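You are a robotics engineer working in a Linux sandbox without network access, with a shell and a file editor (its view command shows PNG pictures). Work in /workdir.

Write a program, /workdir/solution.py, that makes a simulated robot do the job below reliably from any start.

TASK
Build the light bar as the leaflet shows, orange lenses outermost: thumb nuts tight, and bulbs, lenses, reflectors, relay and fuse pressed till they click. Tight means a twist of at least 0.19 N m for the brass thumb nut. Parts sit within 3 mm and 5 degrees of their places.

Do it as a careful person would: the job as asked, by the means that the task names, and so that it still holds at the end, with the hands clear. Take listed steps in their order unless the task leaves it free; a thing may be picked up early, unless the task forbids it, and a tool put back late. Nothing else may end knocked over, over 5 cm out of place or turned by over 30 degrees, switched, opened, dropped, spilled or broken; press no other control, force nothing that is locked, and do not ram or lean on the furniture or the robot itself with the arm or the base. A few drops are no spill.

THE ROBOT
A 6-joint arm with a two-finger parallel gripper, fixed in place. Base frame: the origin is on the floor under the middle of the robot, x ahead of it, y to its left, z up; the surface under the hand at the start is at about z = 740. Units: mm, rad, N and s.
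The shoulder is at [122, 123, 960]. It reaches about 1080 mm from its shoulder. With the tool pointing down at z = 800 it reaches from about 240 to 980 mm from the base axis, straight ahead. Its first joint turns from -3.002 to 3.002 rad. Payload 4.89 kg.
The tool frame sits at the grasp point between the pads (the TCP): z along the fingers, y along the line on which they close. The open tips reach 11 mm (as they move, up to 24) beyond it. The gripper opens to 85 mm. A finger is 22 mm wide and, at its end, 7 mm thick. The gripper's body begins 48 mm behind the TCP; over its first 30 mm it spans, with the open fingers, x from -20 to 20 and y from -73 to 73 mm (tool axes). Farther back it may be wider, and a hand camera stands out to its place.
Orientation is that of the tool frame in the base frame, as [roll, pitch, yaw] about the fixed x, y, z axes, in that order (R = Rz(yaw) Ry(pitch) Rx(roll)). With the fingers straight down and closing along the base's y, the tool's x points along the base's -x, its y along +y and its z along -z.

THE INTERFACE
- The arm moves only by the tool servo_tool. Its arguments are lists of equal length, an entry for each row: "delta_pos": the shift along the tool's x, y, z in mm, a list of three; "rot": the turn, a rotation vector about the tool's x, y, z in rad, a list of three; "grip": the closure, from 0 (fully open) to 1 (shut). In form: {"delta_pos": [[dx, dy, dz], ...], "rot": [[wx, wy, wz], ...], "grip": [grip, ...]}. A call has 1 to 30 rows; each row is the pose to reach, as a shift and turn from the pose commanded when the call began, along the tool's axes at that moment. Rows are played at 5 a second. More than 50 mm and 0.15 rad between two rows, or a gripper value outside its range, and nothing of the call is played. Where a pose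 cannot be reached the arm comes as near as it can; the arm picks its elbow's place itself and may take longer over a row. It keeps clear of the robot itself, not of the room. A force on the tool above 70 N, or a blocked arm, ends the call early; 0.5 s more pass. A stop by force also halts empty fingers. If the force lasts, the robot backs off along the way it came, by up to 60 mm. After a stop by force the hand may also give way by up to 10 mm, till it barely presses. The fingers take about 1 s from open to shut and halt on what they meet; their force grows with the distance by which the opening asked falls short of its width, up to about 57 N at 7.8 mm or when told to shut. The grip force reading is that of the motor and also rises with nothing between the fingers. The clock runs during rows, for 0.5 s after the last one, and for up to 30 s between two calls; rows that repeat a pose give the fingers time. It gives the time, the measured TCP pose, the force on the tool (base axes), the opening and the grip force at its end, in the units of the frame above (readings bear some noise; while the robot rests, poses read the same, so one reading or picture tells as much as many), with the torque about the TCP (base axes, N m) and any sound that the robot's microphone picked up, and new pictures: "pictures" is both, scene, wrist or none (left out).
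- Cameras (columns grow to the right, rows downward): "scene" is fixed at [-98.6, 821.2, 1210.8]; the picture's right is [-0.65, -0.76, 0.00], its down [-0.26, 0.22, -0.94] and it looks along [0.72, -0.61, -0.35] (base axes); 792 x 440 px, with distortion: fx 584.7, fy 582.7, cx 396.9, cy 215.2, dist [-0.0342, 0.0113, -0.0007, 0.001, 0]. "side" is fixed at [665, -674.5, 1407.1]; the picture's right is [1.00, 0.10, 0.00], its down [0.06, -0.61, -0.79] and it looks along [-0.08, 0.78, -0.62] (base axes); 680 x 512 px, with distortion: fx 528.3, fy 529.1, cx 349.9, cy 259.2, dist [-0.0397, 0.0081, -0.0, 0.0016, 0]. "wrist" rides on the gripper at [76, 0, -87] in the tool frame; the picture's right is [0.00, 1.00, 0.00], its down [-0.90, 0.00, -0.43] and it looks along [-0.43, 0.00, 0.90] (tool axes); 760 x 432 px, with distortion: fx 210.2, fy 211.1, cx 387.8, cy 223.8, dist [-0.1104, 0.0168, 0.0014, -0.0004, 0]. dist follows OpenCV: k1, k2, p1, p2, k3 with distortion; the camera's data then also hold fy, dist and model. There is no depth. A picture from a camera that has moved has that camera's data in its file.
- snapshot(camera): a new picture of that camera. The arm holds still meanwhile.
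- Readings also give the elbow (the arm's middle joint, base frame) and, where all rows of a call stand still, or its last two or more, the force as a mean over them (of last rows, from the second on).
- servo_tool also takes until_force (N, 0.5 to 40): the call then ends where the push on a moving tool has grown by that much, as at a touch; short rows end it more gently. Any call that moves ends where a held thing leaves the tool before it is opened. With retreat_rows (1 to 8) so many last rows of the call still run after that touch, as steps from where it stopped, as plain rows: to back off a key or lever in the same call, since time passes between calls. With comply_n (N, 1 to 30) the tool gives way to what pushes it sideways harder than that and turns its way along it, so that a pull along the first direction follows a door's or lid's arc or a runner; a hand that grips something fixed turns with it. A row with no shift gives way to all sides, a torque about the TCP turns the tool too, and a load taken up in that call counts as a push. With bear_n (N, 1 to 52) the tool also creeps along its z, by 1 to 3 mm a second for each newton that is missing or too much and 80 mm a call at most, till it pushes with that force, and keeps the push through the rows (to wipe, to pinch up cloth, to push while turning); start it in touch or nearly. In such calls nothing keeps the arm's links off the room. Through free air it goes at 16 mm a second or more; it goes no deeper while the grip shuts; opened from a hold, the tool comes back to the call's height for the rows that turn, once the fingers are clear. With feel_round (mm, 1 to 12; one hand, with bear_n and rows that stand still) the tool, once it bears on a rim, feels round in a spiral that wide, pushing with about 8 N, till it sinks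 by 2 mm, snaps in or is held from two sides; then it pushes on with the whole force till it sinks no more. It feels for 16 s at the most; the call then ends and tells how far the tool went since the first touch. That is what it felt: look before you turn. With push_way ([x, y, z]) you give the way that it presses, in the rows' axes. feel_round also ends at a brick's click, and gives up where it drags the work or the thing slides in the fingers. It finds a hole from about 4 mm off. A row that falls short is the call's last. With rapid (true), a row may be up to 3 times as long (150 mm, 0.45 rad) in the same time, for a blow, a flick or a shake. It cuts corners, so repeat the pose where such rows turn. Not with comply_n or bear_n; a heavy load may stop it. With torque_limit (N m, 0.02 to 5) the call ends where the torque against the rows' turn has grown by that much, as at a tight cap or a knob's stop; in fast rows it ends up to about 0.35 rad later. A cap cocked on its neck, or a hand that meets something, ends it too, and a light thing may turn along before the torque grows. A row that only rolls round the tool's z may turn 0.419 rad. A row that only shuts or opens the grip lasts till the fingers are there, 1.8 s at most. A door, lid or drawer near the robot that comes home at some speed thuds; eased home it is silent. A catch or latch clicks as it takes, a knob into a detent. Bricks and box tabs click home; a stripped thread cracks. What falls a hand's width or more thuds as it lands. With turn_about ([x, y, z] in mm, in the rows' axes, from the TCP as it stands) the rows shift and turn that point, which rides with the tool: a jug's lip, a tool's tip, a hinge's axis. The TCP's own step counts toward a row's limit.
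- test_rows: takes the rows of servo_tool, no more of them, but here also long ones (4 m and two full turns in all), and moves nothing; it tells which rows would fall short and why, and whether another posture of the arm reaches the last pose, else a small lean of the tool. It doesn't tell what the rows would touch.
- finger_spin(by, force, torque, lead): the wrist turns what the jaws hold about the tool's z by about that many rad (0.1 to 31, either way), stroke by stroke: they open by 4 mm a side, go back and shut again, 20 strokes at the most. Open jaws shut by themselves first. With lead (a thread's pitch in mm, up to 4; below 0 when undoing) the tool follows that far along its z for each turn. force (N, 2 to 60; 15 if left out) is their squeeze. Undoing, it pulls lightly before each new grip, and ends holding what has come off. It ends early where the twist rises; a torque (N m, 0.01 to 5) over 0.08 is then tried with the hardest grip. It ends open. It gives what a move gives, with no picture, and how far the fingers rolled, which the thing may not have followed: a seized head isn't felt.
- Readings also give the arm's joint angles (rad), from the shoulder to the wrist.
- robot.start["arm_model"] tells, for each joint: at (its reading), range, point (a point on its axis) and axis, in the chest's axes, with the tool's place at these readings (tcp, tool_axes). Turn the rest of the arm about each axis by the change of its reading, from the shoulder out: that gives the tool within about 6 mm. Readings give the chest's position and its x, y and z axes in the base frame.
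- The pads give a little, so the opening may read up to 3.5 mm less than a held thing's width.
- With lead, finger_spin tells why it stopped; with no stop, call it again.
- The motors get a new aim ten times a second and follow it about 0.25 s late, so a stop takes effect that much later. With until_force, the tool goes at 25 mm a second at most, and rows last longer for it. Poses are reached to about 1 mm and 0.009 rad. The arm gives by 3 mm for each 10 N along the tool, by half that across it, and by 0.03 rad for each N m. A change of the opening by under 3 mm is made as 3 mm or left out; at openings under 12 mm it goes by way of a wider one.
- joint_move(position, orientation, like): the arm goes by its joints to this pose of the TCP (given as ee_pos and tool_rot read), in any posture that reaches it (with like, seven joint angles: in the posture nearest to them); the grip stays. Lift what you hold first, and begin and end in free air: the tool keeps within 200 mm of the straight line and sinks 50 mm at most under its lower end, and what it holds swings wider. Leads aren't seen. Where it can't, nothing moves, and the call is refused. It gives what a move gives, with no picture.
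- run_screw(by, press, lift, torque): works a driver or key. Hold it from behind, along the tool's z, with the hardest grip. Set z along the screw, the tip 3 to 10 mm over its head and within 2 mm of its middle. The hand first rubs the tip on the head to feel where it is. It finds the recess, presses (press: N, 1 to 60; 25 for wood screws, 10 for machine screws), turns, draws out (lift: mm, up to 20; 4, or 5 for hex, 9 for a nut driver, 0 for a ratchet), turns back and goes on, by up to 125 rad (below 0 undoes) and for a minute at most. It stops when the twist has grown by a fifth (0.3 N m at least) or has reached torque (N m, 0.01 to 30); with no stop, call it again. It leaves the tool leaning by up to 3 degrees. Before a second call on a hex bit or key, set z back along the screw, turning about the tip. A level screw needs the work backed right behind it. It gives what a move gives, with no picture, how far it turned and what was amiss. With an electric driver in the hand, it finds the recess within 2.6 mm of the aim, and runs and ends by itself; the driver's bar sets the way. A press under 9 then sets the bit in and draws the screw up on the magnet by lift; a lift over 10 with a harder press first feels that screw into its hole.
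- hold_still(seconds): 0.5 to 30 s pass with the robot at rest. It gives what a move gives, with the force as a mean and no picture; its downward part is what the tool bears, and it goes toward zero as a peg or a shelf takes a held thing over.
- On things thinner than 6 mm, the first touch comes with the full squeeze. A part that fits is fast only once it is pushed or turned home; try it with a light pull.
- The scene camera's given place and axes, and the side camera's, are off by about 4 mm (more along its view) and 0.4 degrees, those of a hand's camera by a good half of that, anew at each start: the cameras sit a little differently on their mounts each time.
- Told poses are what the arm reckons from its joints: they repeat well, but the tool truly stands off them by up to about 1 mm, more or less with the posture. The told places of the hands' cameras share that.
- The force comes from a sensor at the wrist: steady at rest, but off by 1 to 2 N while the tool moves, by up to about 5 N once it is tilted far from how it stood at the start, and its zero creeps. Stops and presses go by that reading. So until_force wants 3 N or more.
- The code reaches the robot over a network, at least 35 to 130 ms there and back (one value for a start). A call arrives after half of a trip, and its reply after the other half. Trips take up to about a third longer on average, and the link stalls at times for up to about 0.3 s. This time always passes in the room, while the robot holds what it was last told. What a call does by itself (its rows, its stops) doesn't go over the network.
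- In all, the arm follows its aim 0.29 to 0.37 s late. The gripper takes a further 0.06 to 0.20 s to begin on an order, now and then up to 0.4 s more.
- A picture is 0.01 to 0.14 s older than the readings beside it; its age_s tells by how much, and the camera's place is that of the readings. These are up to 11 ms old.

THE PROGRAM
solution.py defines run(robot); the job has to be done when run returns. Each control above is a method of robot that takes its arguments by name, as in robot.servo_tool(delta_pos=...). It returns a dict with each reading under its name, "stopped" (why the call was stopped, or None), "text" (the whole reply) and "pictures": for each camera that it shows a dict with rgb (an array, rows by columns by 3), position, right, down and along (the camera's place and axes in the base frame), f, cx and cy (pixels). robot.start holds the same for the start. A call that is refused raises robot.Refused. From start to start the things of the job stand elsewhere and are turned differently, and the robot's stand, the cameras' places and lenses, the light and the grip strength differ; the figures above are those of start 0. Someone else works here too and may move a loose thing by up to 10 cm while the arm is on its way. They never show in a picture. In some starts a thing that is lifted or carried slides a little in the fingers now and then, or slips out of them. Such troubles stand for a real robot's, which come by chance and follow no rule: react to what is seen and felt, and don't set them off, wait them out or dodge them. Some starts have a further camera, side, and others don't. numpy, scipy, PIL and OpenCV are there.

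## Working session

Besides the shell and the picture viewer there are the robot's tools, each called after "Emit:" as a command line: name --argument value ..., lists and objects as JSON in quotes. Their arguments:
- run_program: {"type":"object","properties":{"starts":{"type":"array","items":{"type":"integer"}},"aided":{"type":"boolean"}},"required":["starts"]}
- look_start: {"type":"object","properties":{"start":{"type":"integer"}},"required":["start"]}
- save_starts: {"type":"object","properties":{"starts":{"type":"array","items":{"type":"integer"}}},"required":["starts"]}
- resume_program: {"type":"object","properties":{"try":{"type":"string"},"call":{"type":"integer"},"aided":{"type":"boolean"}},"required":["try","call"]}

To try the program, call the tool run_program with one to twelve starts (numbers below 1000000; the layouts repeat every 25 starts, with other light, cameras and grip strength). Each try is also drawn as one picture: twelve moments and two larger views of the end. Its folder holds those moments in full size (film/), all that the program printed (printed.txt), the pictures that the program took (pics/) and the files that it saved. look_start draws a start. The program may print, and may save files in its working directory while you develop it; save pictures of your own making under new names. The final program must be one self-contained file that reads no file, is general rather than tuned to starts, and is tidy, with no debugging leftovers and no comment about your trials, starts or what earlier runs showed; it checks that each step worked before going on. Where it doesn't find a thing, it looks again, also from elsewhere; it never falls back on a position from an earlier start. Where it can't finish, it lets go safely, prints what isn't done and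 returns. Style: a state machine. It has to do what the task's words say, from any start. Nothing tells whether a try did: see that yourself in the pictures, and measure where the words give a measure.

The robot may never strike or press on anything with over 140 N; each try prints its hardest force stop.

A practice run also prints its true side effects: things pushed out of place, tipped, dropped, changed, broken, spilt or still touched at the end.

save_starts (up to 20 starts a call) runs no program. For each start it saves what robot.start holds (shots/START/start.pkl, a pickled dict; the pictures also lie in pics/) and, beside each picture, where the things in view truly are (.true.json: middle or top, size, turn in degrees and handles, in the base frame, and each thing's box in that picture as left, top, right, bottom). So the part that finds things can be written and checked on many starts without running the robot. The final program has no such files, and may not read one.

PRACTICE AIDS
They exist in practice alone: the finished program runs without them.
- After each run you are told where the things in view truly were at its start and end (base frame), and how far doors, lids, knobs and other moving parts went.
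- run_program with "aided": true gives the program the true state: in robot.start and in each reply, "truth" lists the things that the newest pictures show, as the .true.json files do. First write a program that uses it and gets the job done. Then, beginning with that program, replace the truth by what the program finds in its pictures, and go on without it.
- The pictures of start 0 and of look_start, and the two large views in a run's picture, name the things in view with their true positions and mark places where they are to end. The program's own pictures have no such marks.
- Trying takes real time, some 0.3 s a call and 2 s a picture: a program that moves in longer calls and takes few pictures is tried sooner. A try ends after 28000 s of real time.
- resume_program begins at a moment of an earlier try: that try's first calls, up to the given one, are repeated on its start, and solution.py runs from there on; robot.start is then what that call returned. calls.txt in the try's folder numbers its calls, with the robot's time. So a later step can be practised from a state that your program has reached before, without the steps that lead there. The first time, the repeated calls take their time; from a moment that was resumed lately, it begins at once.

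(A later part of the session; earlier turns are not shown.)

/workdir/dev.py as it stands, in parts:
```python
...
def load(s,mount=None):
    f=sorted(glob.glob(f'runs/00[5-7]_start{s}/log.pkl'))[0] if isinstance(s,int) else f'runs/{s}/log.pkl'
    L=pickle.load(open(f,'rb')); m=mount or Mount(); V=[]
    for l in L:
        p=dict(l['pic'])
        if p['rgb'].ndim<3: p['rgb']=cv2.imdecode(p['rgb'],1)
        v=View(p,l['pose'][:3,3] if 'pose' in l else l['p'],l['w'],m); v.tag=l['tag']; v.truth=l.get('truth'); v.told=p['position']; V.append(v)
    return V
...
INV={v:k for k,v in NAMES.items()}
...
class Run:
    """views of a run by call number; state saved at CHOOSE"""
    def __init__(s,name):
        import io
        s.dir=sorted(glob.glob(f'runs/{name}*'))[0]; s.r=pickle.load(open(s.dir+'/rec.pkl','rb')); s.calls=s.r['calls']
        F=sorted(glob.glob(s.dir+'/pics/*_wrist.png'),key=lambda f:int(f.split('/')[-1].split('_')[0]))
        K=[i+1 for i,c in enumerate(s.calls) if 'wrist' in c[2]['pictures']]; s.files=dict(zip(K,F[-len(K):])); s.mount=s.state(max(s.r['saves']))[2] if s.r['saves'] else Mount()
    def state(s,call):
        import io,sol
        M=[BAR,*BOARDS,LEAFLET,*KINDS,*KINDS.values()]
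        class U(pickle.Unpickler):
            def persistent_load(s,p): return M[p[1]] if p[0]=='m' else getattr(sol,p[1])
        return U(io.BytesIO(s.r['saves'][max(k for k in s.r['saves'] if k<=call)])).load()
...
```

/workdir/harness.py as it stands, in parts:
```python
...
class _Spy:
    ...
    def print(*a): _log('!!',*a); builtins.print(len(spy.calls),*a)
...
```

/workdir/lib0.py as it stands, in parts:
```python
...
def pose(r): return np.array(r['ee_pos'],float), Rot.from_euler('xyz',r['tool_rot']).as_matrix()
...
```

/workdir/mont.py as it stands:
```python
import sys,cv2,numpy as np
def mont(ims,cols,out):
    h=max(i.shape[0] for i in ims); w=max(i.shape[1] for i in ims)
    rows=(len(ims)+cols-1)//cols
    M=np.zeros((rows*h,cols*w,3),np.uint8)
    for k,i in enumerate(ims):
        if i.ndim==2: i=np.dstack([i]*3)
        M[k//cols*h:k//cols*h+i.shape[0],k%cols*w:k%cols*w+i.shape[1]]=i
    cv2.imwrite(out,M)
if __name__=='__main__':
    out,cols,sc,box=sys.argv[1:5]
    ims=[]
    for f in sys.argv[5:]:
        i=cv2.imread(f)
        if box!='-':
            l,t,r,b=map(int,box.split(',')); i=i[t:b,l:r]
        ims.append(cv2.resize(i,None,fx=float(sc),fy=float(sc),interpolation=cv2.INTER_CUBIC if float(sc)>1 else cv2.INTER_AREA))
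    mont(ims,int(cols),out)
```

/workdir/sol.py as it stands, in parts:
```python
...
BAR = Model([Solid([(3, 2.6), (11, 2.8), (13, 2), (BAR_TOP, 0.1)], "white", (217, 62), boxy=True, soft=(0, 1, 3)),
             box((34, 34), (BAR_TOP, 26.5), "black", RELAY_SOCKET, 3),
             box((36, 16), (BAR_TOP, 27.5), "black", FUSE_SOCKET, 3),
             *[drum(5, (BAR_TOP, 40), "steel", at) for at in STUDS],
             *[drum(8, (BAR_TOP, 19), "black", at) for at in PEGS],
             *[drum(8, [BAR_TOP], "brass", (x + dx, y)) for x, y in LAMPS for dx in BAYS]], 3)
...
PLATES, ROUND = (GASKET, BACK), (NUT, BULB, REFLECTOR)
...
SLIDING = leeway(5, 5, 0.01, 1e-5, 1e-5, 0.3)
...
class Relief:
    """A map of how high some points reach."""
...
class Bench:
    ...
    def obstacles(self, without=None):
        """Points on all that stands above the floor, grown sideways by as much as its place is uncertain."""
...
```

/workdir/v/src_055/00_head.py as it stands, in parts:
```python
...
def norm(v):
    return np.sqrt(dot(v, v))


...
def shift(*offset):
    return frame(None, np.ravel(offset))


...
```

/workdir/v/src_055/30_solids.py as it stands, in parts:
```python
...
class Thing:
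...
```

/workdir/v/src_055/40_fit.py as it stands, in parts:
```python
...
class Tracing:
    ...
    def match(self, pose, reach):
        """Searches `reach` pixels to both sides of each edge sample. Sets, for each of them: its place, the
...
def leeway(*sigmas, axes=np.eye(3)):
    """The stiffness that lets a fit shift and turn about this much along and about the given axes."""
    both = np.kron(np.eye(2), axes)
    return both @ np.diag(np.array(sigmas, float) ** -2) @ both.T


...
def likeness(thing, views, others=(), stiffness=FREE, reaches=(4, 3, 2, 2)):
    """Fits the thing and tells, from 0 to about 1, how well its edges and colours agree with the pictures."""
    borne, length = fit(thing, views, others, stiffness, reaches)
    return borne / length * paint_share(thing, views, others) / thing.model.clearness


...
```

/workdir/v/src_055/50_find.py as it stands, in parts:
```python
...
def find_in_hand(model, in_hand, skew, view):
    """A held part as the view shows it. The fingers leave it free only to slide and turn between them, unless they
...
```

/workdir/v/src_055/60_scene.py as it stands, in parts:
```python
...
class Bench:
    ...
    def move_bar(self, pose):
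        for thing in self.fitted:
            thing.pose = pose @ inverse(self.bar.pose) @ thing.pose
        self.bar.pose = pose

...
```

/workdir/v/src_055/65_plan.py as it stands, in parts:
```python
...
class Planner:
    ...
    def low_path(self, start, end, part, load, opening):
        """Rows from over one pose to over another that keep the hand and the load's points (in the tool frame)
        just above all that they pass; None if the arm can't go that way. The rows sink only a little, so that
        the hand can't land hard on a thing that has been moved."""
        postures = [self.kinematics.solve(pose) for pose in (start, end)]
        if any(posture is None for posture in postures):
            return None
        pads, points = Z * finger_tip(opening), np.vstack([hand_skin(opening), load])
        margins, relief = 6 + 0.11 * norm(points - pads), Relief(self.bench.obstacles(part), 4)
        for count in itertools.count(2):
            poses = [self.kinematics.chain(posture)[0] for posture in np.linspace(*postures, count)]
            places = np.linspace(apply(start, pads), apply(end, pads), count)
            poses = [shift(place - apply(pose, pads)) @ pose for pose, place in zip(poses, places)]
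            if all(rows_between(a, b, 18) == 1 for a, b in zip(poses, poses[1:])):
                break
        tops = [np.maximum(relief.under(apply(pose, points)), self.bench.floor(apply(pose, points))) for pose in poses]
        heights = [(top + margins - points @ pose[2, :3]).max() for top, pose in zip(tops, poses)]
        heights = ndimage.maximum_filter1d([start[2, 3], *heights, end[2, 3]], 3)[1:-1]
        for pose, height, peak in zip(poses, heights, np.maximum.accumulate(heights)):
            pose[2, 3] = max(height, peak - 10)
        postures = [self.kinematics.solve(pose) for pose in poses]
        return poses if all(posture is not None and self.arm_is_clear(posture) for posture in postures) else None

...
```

Emit:
resume_program --try "055_start219" --call 499

```text
start 219: the program ran to its end; ended at 1168 s after 2 calls; force stops 0; side effects: lamp orange l is still touched; picture: runs/057_start219/film.png
truly, at the start (base frame, mm): white light bar middle [650.0, 205.0, 760.0], turned -90.0 degrees; black gasket middle [776.0, 559.0, 759.0], turned -91.0 degrees; grey lamp back middle [691.0, 561.0, 756.0], turned -91.0 degrees; black gasket middle [775.0, -135.0, 759.0], turned -90.0 degrees; grey lamp back middle [690.0, -135.0, 757.0], turned -90.0 degrees; brass thumb nut middle [548.0, 662.0, 758.0], turned 176.0 degrees; led bulb middle [487.0, 526.0, 756.0], turned 19.0 degrees; brass thumb nut middle [554.0, 549.0, 758.0], turned 55.0 degrees; led bulb middle [472.0, 644.0, 750.0], turned 152.0 degrees; orange lens middle [601.0, 648.0, 763.0], turned -79.0 degrees; red lens middle [610.0, 562.0, 763.0], turned -91.0 degrees; round reflector middle [582.0, 487.0, 754.0], turned 151.0 degrees; blue relay middle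 [482.0, 476.0, 763.0], turned -167.0 degrees; brass thumb nut middle [544.0, -110.0, 758.0], turned -139.0 degrees; led bulb middle [463.0, -72.0, 747.0], turned 179.0 degrees; brass thumb nut middle [553.0, -258.0, 749.0], turned -54.0 degrees
truly, at the end (base frame, mm): white light bar middle [645.0, 203.0, 760.0], turned -89.0 degrees; black gasket middle [667.0, 343.0, 756.0], turned -89.0 degrees; grey lamp back middle [668.0, 343.0, 765.0], turned -89.0 degrees; black gasket middle [673.0, 64.0, 756.0], turned -89.0 degrees; grey lamp back middle [673.0, 64.0, 765.0], turned -89.0 degrees; brass thumb nut middle [669.0, 281.0, 777.0], turned 151.0 degrees; led bulb middle [667.0, 369.0, 776.0], turned -44.0 degrees; brass thumb nut middle [666.0, 405.0, 777.0], turned 29.0 degrees; led bulb middle [668.0, 317.0, 776.0], turned 137.0 degrees; orange lens middle [601.0, 647.0, 772.0], turned -79.0 degrees; red lens middle [668.0, 317.0, 783.0], turned -89.0 degrees; round reflector middle [583.0, 486.0, 754.0], turned 151.0 degrees; blue relay middle [483.0, 475.0, 763.0], turned -166.0 degrees; brass thumb nut middle [675.0, 1.0, 777.0], turned -141.0 degrees; led bulb middle [674.0, 37.0, 776.0], turned -13.0 degrees; brass thumb nut middle [672.0, 125.0, 777.0], turned 3.0 degrees
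{'time': 1168.0, 'ee_pos': [601.1, 646.7, 786.0], 'tool_rot': [-3.117, -0.009, -1.384], 'wrist_force': [0.1, -0.5, -0.2], 'grip_width': 48.4}
```

```bash
cd /workdir; cp v/sol_055.py solution.py; grep -n "GOOD\b.*=\|FAIR.*=\|^SLIDING" src/*.py | head; cat runs/055_start208/printed.txt; grep -n "def likeness" -A26 src/40_fit.py; grep -n "def move_bar" -A12 src/60_scene.py; grep -n "def shows_in_place" -A22 src/60_scene.py
```

```text
src/40_fit.py:72:SLIDING = leeway(5, 5, 0.01, 1e-5, 1e-5, 0.3)
src/40_fit.py:73:FAIR, GOOD = 0.5, 0.85  # of likeness
The light bar is built.
110:def likeness(thing, views, others=(), stiffness=FREE, reaches=(4, 3, 2, 2)):
111-    """Fits the thing and tells, from 0 to about 1, how well its edges and colours agree with the pictures."""
112-    borne, length = fit(thing, views, others, stiffness, reaches)
113-    return borne / length * paint_share(thing, views, others) / thing.model.clearness
114-
115-
116-def merit(thing, views, others, reaches):
117-    """Fits the thing, sets its likeness, and tells how much of the pictures it explains."""
118-    borne, length = fit(thing, views, others, FREE, reaches)
119-    share = paint_share(thing, views, others)
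120-    thing.likeness = borne / length * share / thing.model.clearness
121-    return (borne - 0.12 * length) * share
122-
123-
124-def evolve(poses, brood, chance, pivot, spreads, score):
125-    """Tries random steps from each pose, turning it about a point of its own; returns the best with their scores."""
126-    tries = np.repeat(poses, brood, axis=0)
127-    steps = chance.normal(0, 1, (len(tries), 6)) * spreads
128-    steps[::brood] = 0
129-    pivots = tries[:, :3, :3] @ pivot + tries[:, :3, 3] + steps[:, :3]
130-    tries[:, :3, :3] = Rotation.from_rotvec(steps[:, 3:]).as_matrix() @ tries[:, :3, :3]
131-    tries[:, :3, 3] = pivots - tries[:, :3, :3] @ pivot
132-    scores = score(tries).reshape(-1, brood)
133-    return tries[np.arange(len(poses)) * brood + scores.argmax(1)], scores.max(1)
134-
135-
136-def calibrate(mount, thing, views):
43:    def move_bar(self, pose):
44-        for thing in self.fitted:
45-            thing.pose = pose @ inverse(self.bar.pose) @ thing.pose
46-        self.bar.pose = pose
47-
48-    def floor(self, points):
49-        """The height of the table, a board or the bar's plate under each point."""
50-        heights = np.full(len(points), self.level)
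51-        for thing, top in [(board, BOARD_TOP) for board in self.boards] + [(self.bar, BAR_TOP)]:
52-            heights[thing.spans(points, 2)] = self.level + top
53-        return heights
54-
55-    def obstacles(self, without=None):
106:    def shows_in_place(self, thing, views):
107-        """Whether the views show the thing where it is taken to be."""
108-        seen = Thing(thing.model, thing.pose)
109-        seen.likeness = likeness(seen, views, self.neighbours(thing), leeway(1, 1, 0.3, 0.01, 0.01, 0.02))
110-        near = norm(seen.middle - thing.middle) < 2.8 and alike(thing.model, seen.pose, thing.pose, 5 * DEG)
111-        return near and seen.likeness > 0.3
112-
113-    def review(self, views, centre, radius):
114-        """Brings the loose things round a point up to date from new views."""
115-        for thing in sorted(self.loose, key=lambda thing: -norm(thing.middle - centre)):
116-            near, distance = nearest(views, thing.middle), norm(thing.middle - centre)
117-            if distance < radius + thing.model.radius and len(near) > 1:
118-                others = self.neighbours(thing)
119-                seen = recognise(thing, near, others)
120-                if seen and not self.buries(seen):
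121-                    thing.model, thing.pose, thing.likeness = seen.model, seen.pose, seen.likeness
122-                    self.settle(thing)
123-                elif distance < 1 or sum(visible(thing.middle[None], view, others) for view in near) > 1:
124-                    self.loose.remove(thing)
125-        for thing in discover(views, self.things(),
126-                              lambda point: norm(point - centre) < radius + 80 and self.may_hold_part(point)):
127-            if self.may_hold_part(thing.middle) and not self.buries(thing):
128-                self.settle(thing)
```

```bash
cd /workdir; ls -d runs/0[45]*/rec.pkl | sed 's/runs\///; s/\/rec.pkl//' | tr '\n' ' '; echo; nproc; cat runs/04[6-9]*/log.txt runs/05*/log.txt 2>/dev/null | grep "like bar" | awk '{print $3}' | sort -n | awk '{a[NR]=$1} END{print NR, a[1],a[int(NR*.01)],a[int(NR*.05)],a[int(NR*.25)],a[int(NR*.5)],a[int(NR*.9)]}'; grep -n "def fit" -A34 src/40_fit.py | head -60
```

```text
041_start149 042_start149 044_start107 044_start112 044_start122 044_start151 044_start157 044_start3 044_start57 044_start61 044_start65 044_start69 044_start85 044_start9 045_start151 048_start177 048_start189 049_start177 050_start177 050_start189 050_start195 051_start177 051_start186 051_start187 051_start189 051_start190 051_start191 051_start193 051_start197 052_start177 052_start186 052_start189 052_start194 052_start196 053_start174 053_start177 053_start180 053_start183 053_start186 053_start189 053_start192 053_start196 
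2
603 0.25 0.29 0.47 1.09 1.37 1.57
76:def fit(thing, views, others=(), stiffness=FREE, reaches=(4, 3, 2, 2), rounds=2):
77-    """Moves the thing till its edges lie on those of the pictures.
78-    Returns the length in pixels of the edges that do, and that of all its edges in view."""
79-    drift, tracings = np.zeros(6), []
80-    for reach in reaches:
81-        tracings = trace(thing, views, others)
82-        for _ in range(rounds if tracings else 0):
83-            pivot = thing.middle
84-            rows = np.vstack([tracing.match(thing.pose, reach).rows(pivot) for tracing in tracings])
85-            step = solve_step(rows, np.concatenate([t.offset for t in tracings]),
86-                              np.concatenate([t.weight for t in tracings]), stiffness, drift)
87-            thing.pose = shift(step[:3]) @ about(pivot, turn(step[3:])) @ thing.pose
88-            drift += step
89-    return sum(t.support @ t.length for t in tracings), sum(t.length.sum() for t in tracings) + 10
90-
91-
92-def skin_seen(thing, view, others=()):
93-    """The places of the thing's skin that the view shows, and their paints."""
94-    points, normals = apply(thing.pose, thing.model.skin), thing.model.normals @ thing.pose[:3, :3].T
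95-    shown = (dot(normals, unit(view.eye - points)) > 0.35) & (thing.model.paints != BITS["any"])
96-    shown[shown] = visible(points[shown] + 0.3 * normals[shown], view, [thing, *others])
97-    return points[shown], thing.model.paints[shown]
98-
99-
100-def paint_share(thing, views, others=()):
101-    """The share of the thing's skin that has the right colour in the pictures."""
102-    right, total = 0, 3
103-    for view in views:
104-        points, paints = skin_seen(thing, view, others)
105-        right += np.count_nonzero(view.lookup(points, view.paints) & (paints | BITS["any"]))
106-        total += len(points)
107-    return right / total
108-
109-
110-def likeness(thing, views, others=(), stiffness=FREE, reaches=(4, 3, 2, 2)):
```

```bash
cd /workdir; cat > t62.py <<'E'
from dev import *
import copy
def slid(bench,view,held,slide):
    change=shift(slide*bench.bar.pose[:3,0]); bar=Thing(BAR,change@bench.bar.pose)
    bar.likeness=likeness(bar,[view],[held,*[Thing(t.model,change@t.pose) for t in bench.fitted]],SLIDING,(14,11,8,6,4,3,2)); return bar
out=[]; rng=np.random.default_rng(1)
for name in sys.argv[2:]:
    r=Run(name); log=open(r.dir+'/log.txt').read()
    starts=[int(x) for x in re.findall(r'^ALIGN .*@(\d+)',log,re.M)]
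    for call,kind,in_hand,skew in r.r['held']:
        if not any(0<call-s<=4 for s in starts) or call not in r.files: continue
        v=r[call]; held=find_in_hand(INV[{'lamp back':'back','thumb nut':'nut'}.get(kind,kind)],in_hand,skew,v)
        for d in (0,rng.choice([-1,1])*rng.uniform(15,70)):
            bench=r.state(call)[0]; true=bench.bar.pose.copy(); bench.move_bar(bench.bar.pose@shift(d*X))
            t0=time.time(); b=Thing(BAR,bench.bar.pose); m=likeness(b,[v],[held,*bench.fitted],leeway(2,2,0.02,1e-5,1e-5,0.005),(5,4,3,2))
            res=[]
            if m<1.0:
                for s in (0,-20,20,-40,40,-60,60):
                    q=slid(bench,v,held,s); res.append((s,q.likeness,norm(q.pose[:3,3]-true[:3,3]),norm(q.pose[:3,3]-bench.bar.pose[:3,3])))
            out.append((name,call,kind,d,m,res,time.time()-t0))
    pickle.dump(out,open(f'v/t62_{sys.argv[1]}.pkl','wb'))
E
export OMP_NUM_THREADS=1
(timeout 560 python t62.py a 053_start174 053_start177 053_start180 053_start183 052_start194 051_start190 051_start191 > v/t62a.txt 2>&1 &) ; timeout 560 python t62.py b 053_start186 053_start189 053_start192 053_start196 051_start193 051_start197 051_start187 > v/t62b.txt 2>&1; sleep 5; tail -3 v/t62a.txt v/t62b.txt
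cat > t63.py <<'E'
import pickle,numpy as np
O=pickle.load(open('v/t62_a.pkl','rb'))+pickle.load(open('v/t62_b.pkl','rb'))
ok=[o for o in O if o[3]==0]; mv=[o for o in O if o[3]!=0]
print(len(ok),len(mv),'max time',max(o[6] for o in O))
print('unmoved, low match:')
for o in ok:
    if o[4]<.85:
        b=max(o[5],key=lambda r:r[1]); print(' ',o[0],o[1],o[2],f'{o[4]:.2f} best s={b[0]} {b[1]:.2f} err {b[2]:.1f}')
print('moved: match quantiles',np.quantile([o[4] for o in mv],[.1,.25,.5,.75,.9,.97,1]).round(2))
for o in mv:
    b=max(o[5],key=lambda r:r[1]) if o[5] else (0,0,0,0)
    if o[4]>=.35 and not(o[4]<.85 and b[1]>1.3*o[4]): print(' missed',o[0],o[1],o[2],f'd={o[3]:.0f} {o[4]:.2f} best s={b[0]} {b[1]:.2f} err {b[2]:.1f}')
print('old accepted',sum(o[4]>=.35 and not(o[5] and o[4]<.85 and o[5][0][1]>max(.85,1.3*o[4]) and o[5][0][2]<3) for o in mv))
E
python t63.py
```

```text
142 142 max time 0.3507370948791504
unmoved, low match:
  053_start180 41 gasket 0.77 best s=40 0.86 err 40.1
  053_start183 40 gasket 0.79 best s=40 0.79 err 40.4
  053_start183 41 gasket 0.73 best s=40 0.77 err 40.3
  053_start183 68 lamp back 0.80 best s=0 0.80 err 0.9
  053_start183 110 lamp back 0.84 best s=0 0.84 err 0.4
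moved: match quantiles [0.31 0.69 0.81 1.2  1.34 1.39 1.47]
 missed 053_start174 41 gasket d=23 1.38 best s=0 0.00 err 0.0
 missed 053_start174 68 lamp back d=45 1.37 best s=0 0.00 err 0.0
 missed 053_start174 105 lamp back d=-56 0.93 best s=60 1.45 err 0.1
 missed 053_start177 54 gasket d=-56 1.14 best s=0 0.00 err 0.0
 missed 053_start177 67 lamp back d=-69 0.85 best s=60 1.09 err 3.8
 missed 053_start177 110 lamp back d=55 1.25 best s=0 0.00 err 0.0
 missed 053_start177 111 lamp back d=45 1.18 best s=0 0.00 err 0.0
 missed 053_start177 124 lamp back d=-68 1.31 best s=0 0.00 err 0.0
 missed 053_start177 174 lamp back d=-21 1.33 best s=0 0.00 err 0.0
 missed 053_start180 54 gasket d=-44 1.19 best s=0 0.00 err 0.0
 missed 053_start180 55 gasket d=-40 1.25 best s=0 0.00 err 0.0
 missed 053_start180 139 lamp back d=-60 1.28 best s=0 0.00 err 0.0
 missed 053_start180 140 lamp back d=-53 0.70 best s=40 0.76 err 9.1
 missed 053_start183 40 gasket d=26 0.73 best s=-20 0.79 err 0.4
 missed 053_start183 41 gasket d=59 0.65 best s=-20 0.77 err 40.3
 missed 053_start183 54 gasket d=-19 1.35 best s=0 0.00 err 0.0
 missed 053_start183 55 gasket d=-62 1.15 best s=0 0.00 err 0.0
 missed 053_start183 68 lamp back d=41 0.72 best s=-40 0.80 err 1.0
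 missed 053_start183 122 lamp back d=-61 1.23 best s=0 0.00 err 0.0
 missed 053_start183 141 lamp back d=-50 1.21 best s=0 0.00 err 0.0
 missed 053_start183 142 lamp back d=-59 1.25 best s=0 0.00 err 0.0
 missed 052_start194 40 gasket d=23 1.22 best s=0 0.00 err 0.0
 missed 052_start194 41 gasket d=42 1.18 best s=0 0.00 err 0.0
 missed 052_start194 84 gasket d=47 1.20 best s=0 0.00 err 0.0
 missed 052_start194 97 gasket d=-66 0.99 best s=60 1.21 err 6.4
 missed 052_start194 132 gasket d=64 0.86 best s=-60 1.58 err 0.1
 missed 052_start194 187 lamp back d=18 1.20 best s=0 0.00 err 0.0
 missed 052_start194 188 lamp back d=60 1.14 best s=0 0.00 err 0.0
 missed 052_start194 200 lamp back d=-36 0.83 best s=40 0.84 err 2.2
 missed 052_start194 201 lamp back d=-32 0.90 best s=0 0.91 err 34.1
 missed 052_start194 222 lamp back d=-25 1.32 best s=0 0.00 err 0.0
 missed 051_start190 40 gasket d=29 1.31 best s=0 0.00 err 0.0
 missed 051_start190 81 gasket d=-36 1.10 best s=0 0.00 err 0.0
 missed 051_start190 104 lamp back d=39 1.37 best s=0 0.00 err 0.0
 missed 051_start190 127 lamp back d=50 1.34 best s=0 0.00 err 0.0
 missed 051_start190 128 lamp back d=60 1.22 best s=0 0.00 err 0.0
 missed 053_start186 40 gasket d=23 1.15 best s=0 0.00 err 0.0
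 missed 053_start186 66 lamp back d=45 1.27 best s=0 0.00 err 0.0
 missed 053_start189 53 gasket d=-56 1.22 best s=0 0.00 err 0.0
 missed 053_start189 66 lamp back d=-69 0.88 best s=60 1.19 err 6.1
 missed 053_start189 87 lamp back d=55 1.27 best s=0 0.00 err 0.0
 missed 053_start189 88 lamp back d=45 1.34 best s=0 0.00 err 0.0
 missed 053_start189 101 lamp back d=24 0.85 best s=-20 1.51 err 1.4
 missed 053_start189 102 lamp back d=-68 1.34 best s=0 0.00 err 0.0
 missed 053_start189 121 lamp back d=-21 1.39 best s=0 0.00 err 0.0
 missed 053_start192 41 gasket d=65 1.27 best s=0 0.00 err 0.0
 missed 053_start192 55 gasket d=-44 1.25 best s=0 0.00 err 0.0
 missed 053_start192 56 gasket d=-40 1.26 best s=0 0.00 err 0.0
 missed 053_start192 70 lamp back d=-50 0.86 best s=60 1.25 err 5.0
 missed 053_start192 98 lamp back d=-29 1.35 best s=0 0.00 err 0.0
 missed 053_start196 40 gasket d=43 1.05 best s=0 0.00 err 0.0
 missed 053_start196 41 gasket d=56 1.18 best s=0 0.00 err 0.0
 missed 053_start196 69 lamp back d=26 1.28 best s=0 0.00 err 0.0
 missed 053_start196 70 lamp back d=59 1.20 best s=0 0.00 err 0.0
 missed 053_start196 93 lamp back d=-62 0.85 best s=60 1.32 err 0.5
 missed 051_start193 52 gasket d=-61 0.99 best s=60 1.41 err 0.3
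 missed 051_start193 53 gasket d=31 1.39 best s=0 0.00 err 0.0
 missed 051_start193 94 lamp back d=23 1.47 best s=0 0.00 err 0.0
 missed 051_start193 95 lamp back d=42 1.45 best s=0 0.00 err 0.0
 missed 051_start193 136 lamp back d=47 1.43 best s=0 0.00 err 0.0
 missed 051_start197 40 gasket d=-27 0.88 best s=20 1.58 err 0.3
 missed 051_start197 79 gasket d=18 1.09 best s=0 0.00 err 0.0
 missed 051_start197 123 lamp back d=-25 1.45 best s=0 0.00 err 0.0
 missed 051_start187 40 gasket d=29 1.33 best s=0 0.00 err 0.0
 missed 051_start187 82 gasket d=-36 1.12 best s=0 0.00 err 0.0
 missed 051_start187 95 lamp back d=39 1.39 best s=0 0.00 err 0.0
old accepted 124tail: option used in invalid context -- 3
```

```bash
cd /workdir; cat > t64.py <<'E'
import glob,re,numpy as np,collections
S=collections.defaultdict(list)
for f in glob.glob('runs/0[2-5]*/log.txt'):
    job=None
    for l in open(f):
        m=re.match(r'(ALIGN|SET_DOWN) (.*) @',l)
        if m: job=m.group(2).split()[-1]
        m=re.match(r'\s+held ([\d.]+) d\[(.*?)\]',l)
        if m and job:
            d=np.array(m.group(2).split(),float); S[job].append((np.linalg.norm(d),d[2],float(m.group(1))))
for k,v in S.items():
    v=np.array(v); big=v[v[:,0]>3]
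    print(k,len(v),len(big),np.sort(big[:,0])[::-1][:10].round(1),'z',np.sort(big[:,1])[::-1][:8].round(1))
E
python t64.py; grep -n "SAFE_HEIGHT\|RELEASE" src/65_plan.py | head -4; grep -n "class Relief" -A28 src/*.py | cut -d- -f3- | head -40; sed -n 55,66p src/60_scene.py
```

```text
gasket 338 8 [6.5 5.  4.4 4.2 4.1 3.8 3.6 3.3] z [6.5 4.1 3.6 2.9 2.8 2.5 2.4 2.2]
back 332 9 [13.   9.3  7.1  6.4  5.   3.9  3.8  3.4  3.3] z [ 6.4  5.1  5.   3.9  3.8  3.3  3.  -1. ]
nut 449 1 [8.4] z [4.8]
bulb 506 1 [10.1] z [5.9]
lens 426 21 [10.3 10.1  9.9  9.6  9.3  8.7  7.3  7.   6.9  6.1] z [7.  6.9 5.6 5.1 5.1 5.  5.  4.8]
reflector 211 1 [3.2] z [-1.9]
relay 152 9 [8.6 6.7 5.9 4.3 4.1 3.9 3.9 3.6 3.5] z [ 8.5  6.6  4.5  3.4  3.1  2.7  2.6 -3.3]
fuse 152 7 [8.7 8.6 7.7 6.  5.1 3.7 3.3] z [ 8.6  7.7  6.   5.   1.   0.9 -4.3]
51:    SAFE_HEIGHT = 72  # above the table, for the lowest point of the hand and of what it holds
52:    RELEASE = 9  # how much wider than a part the fingers open to let it go
63:        safe = np.maximum(self.bench.cloth.under(points) + 10, self.bench.level + self.SAFE_HEIGHT)
186:                ends = [(effort, target, min(self.room(target @ grip, width + gap, there) for gap in (0, self.RELEASE)))
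src/60_scene.py:3:class Relief:
    """A map of how high some points reach."""

    EXTENT = 1500

    def __init__(self, points, cell):
        self.points, self.cell = points, cell
        heights = np.zeros([2 * self.EXTENT // cell + 1] * 2, np.float32)
        np.maximum.at(heights, self.cells(points), points[:, 2])
        self.heights = ndimage.maximum_filter(heights, 5)

    def cells(self, points):
        return tuple((np.clip(points[:, :2] + self.EXTENT, 0, 2 * self.EXTENT) / self.cell).astype(int).T)

    def under(self, points):
        """The greatest height within two cells of each point."""
        return self.heights[self.cells(points)]


class Bench:
    def __init__(self):
        self.bar, self.leaflet, self.boards, self.cloth = None, None, [], Relief(NOTHING, 15)
        self.loose, self.fitted = [], []
        self.felt = []  # where the finger tips have met something unseen since they last took a part

    @property
    def level(self):
        return self.bar.pose[2, 3] if self.bar else TABLE_Z

    def obstacles(self, without=None):
        """Points on all that stands above the floor, grown sideways by as much as its place is uncertain."""
        clouds = [self.cloth.points, self.leaflet.cloud if self.leaflet else NOTHING, *self.felt]
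        for thing in self.things(without):
            model, margin = thing.model, 1.2 if thing in self.loose else 0.5
            skin = apply(thing.pose, model.skin) + model.normals @ thing.pose[:3, :3].T * [margin, margin, 0]
            clouds += [skin[skin[:, 2] > self.floor(skin) + 1], apply(thing.pose, model.points)]
        return np.vstack(clouds)

    def board_corners(self, scale=1.0):
        return np.vstack([apply(board.pose, scale * board.model.corners) for board in self.boards])
```

```bash
cd /workdir; grep -n "^ROUND\|^PLATES\|ROUND, PLATES\|PLATES, ROUND" src/*.py; python - <<'E'
p='src/65_plan.py'; s=open(p).read()
a="    RELEASE = 9  # how much wider than a part the fingers open to let it go\n"
assert s.count(a)==1
s=s.replace(a,a+"    SLIDE = 10  # how far a tall part with flat sides may slide down in the fingers and still be held\n")
a="        margins, relief = 6 + 0.11 * norm(points - pads), Relief(self.bench.obstacles(part), 4)\n"
assert s.count(a)==1
s=s.replace(a,a+"        margins[-len(load):] += 0 if part.model in (*ROUND, *PLATES) else self.SLIDE\n")
open(p,'w').write(s)
E
./build.sh; python lint.py; diff sol.py v/sol_055.py; cp sol.py solution.py; cp sol.py v/sol_058.py; cp -r src v/src_058; python -c "import solution; print('ok')"
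```

```text
src/35_models.py:56:PLATES, ROUND = (GASKET, BACK), (NUT, BULB, REFLECTOR)
unknown attrs set()
unused [] [] long lines 0
1389d1388
<     SLIDE = 10  # how far a tall part with flat sides may slide down in the fingers and still be held
1425d1423
<         margins[-len(load):] += 0 if part.model in (*ROUND, *PLATES) else self.SLIDE
ok
```

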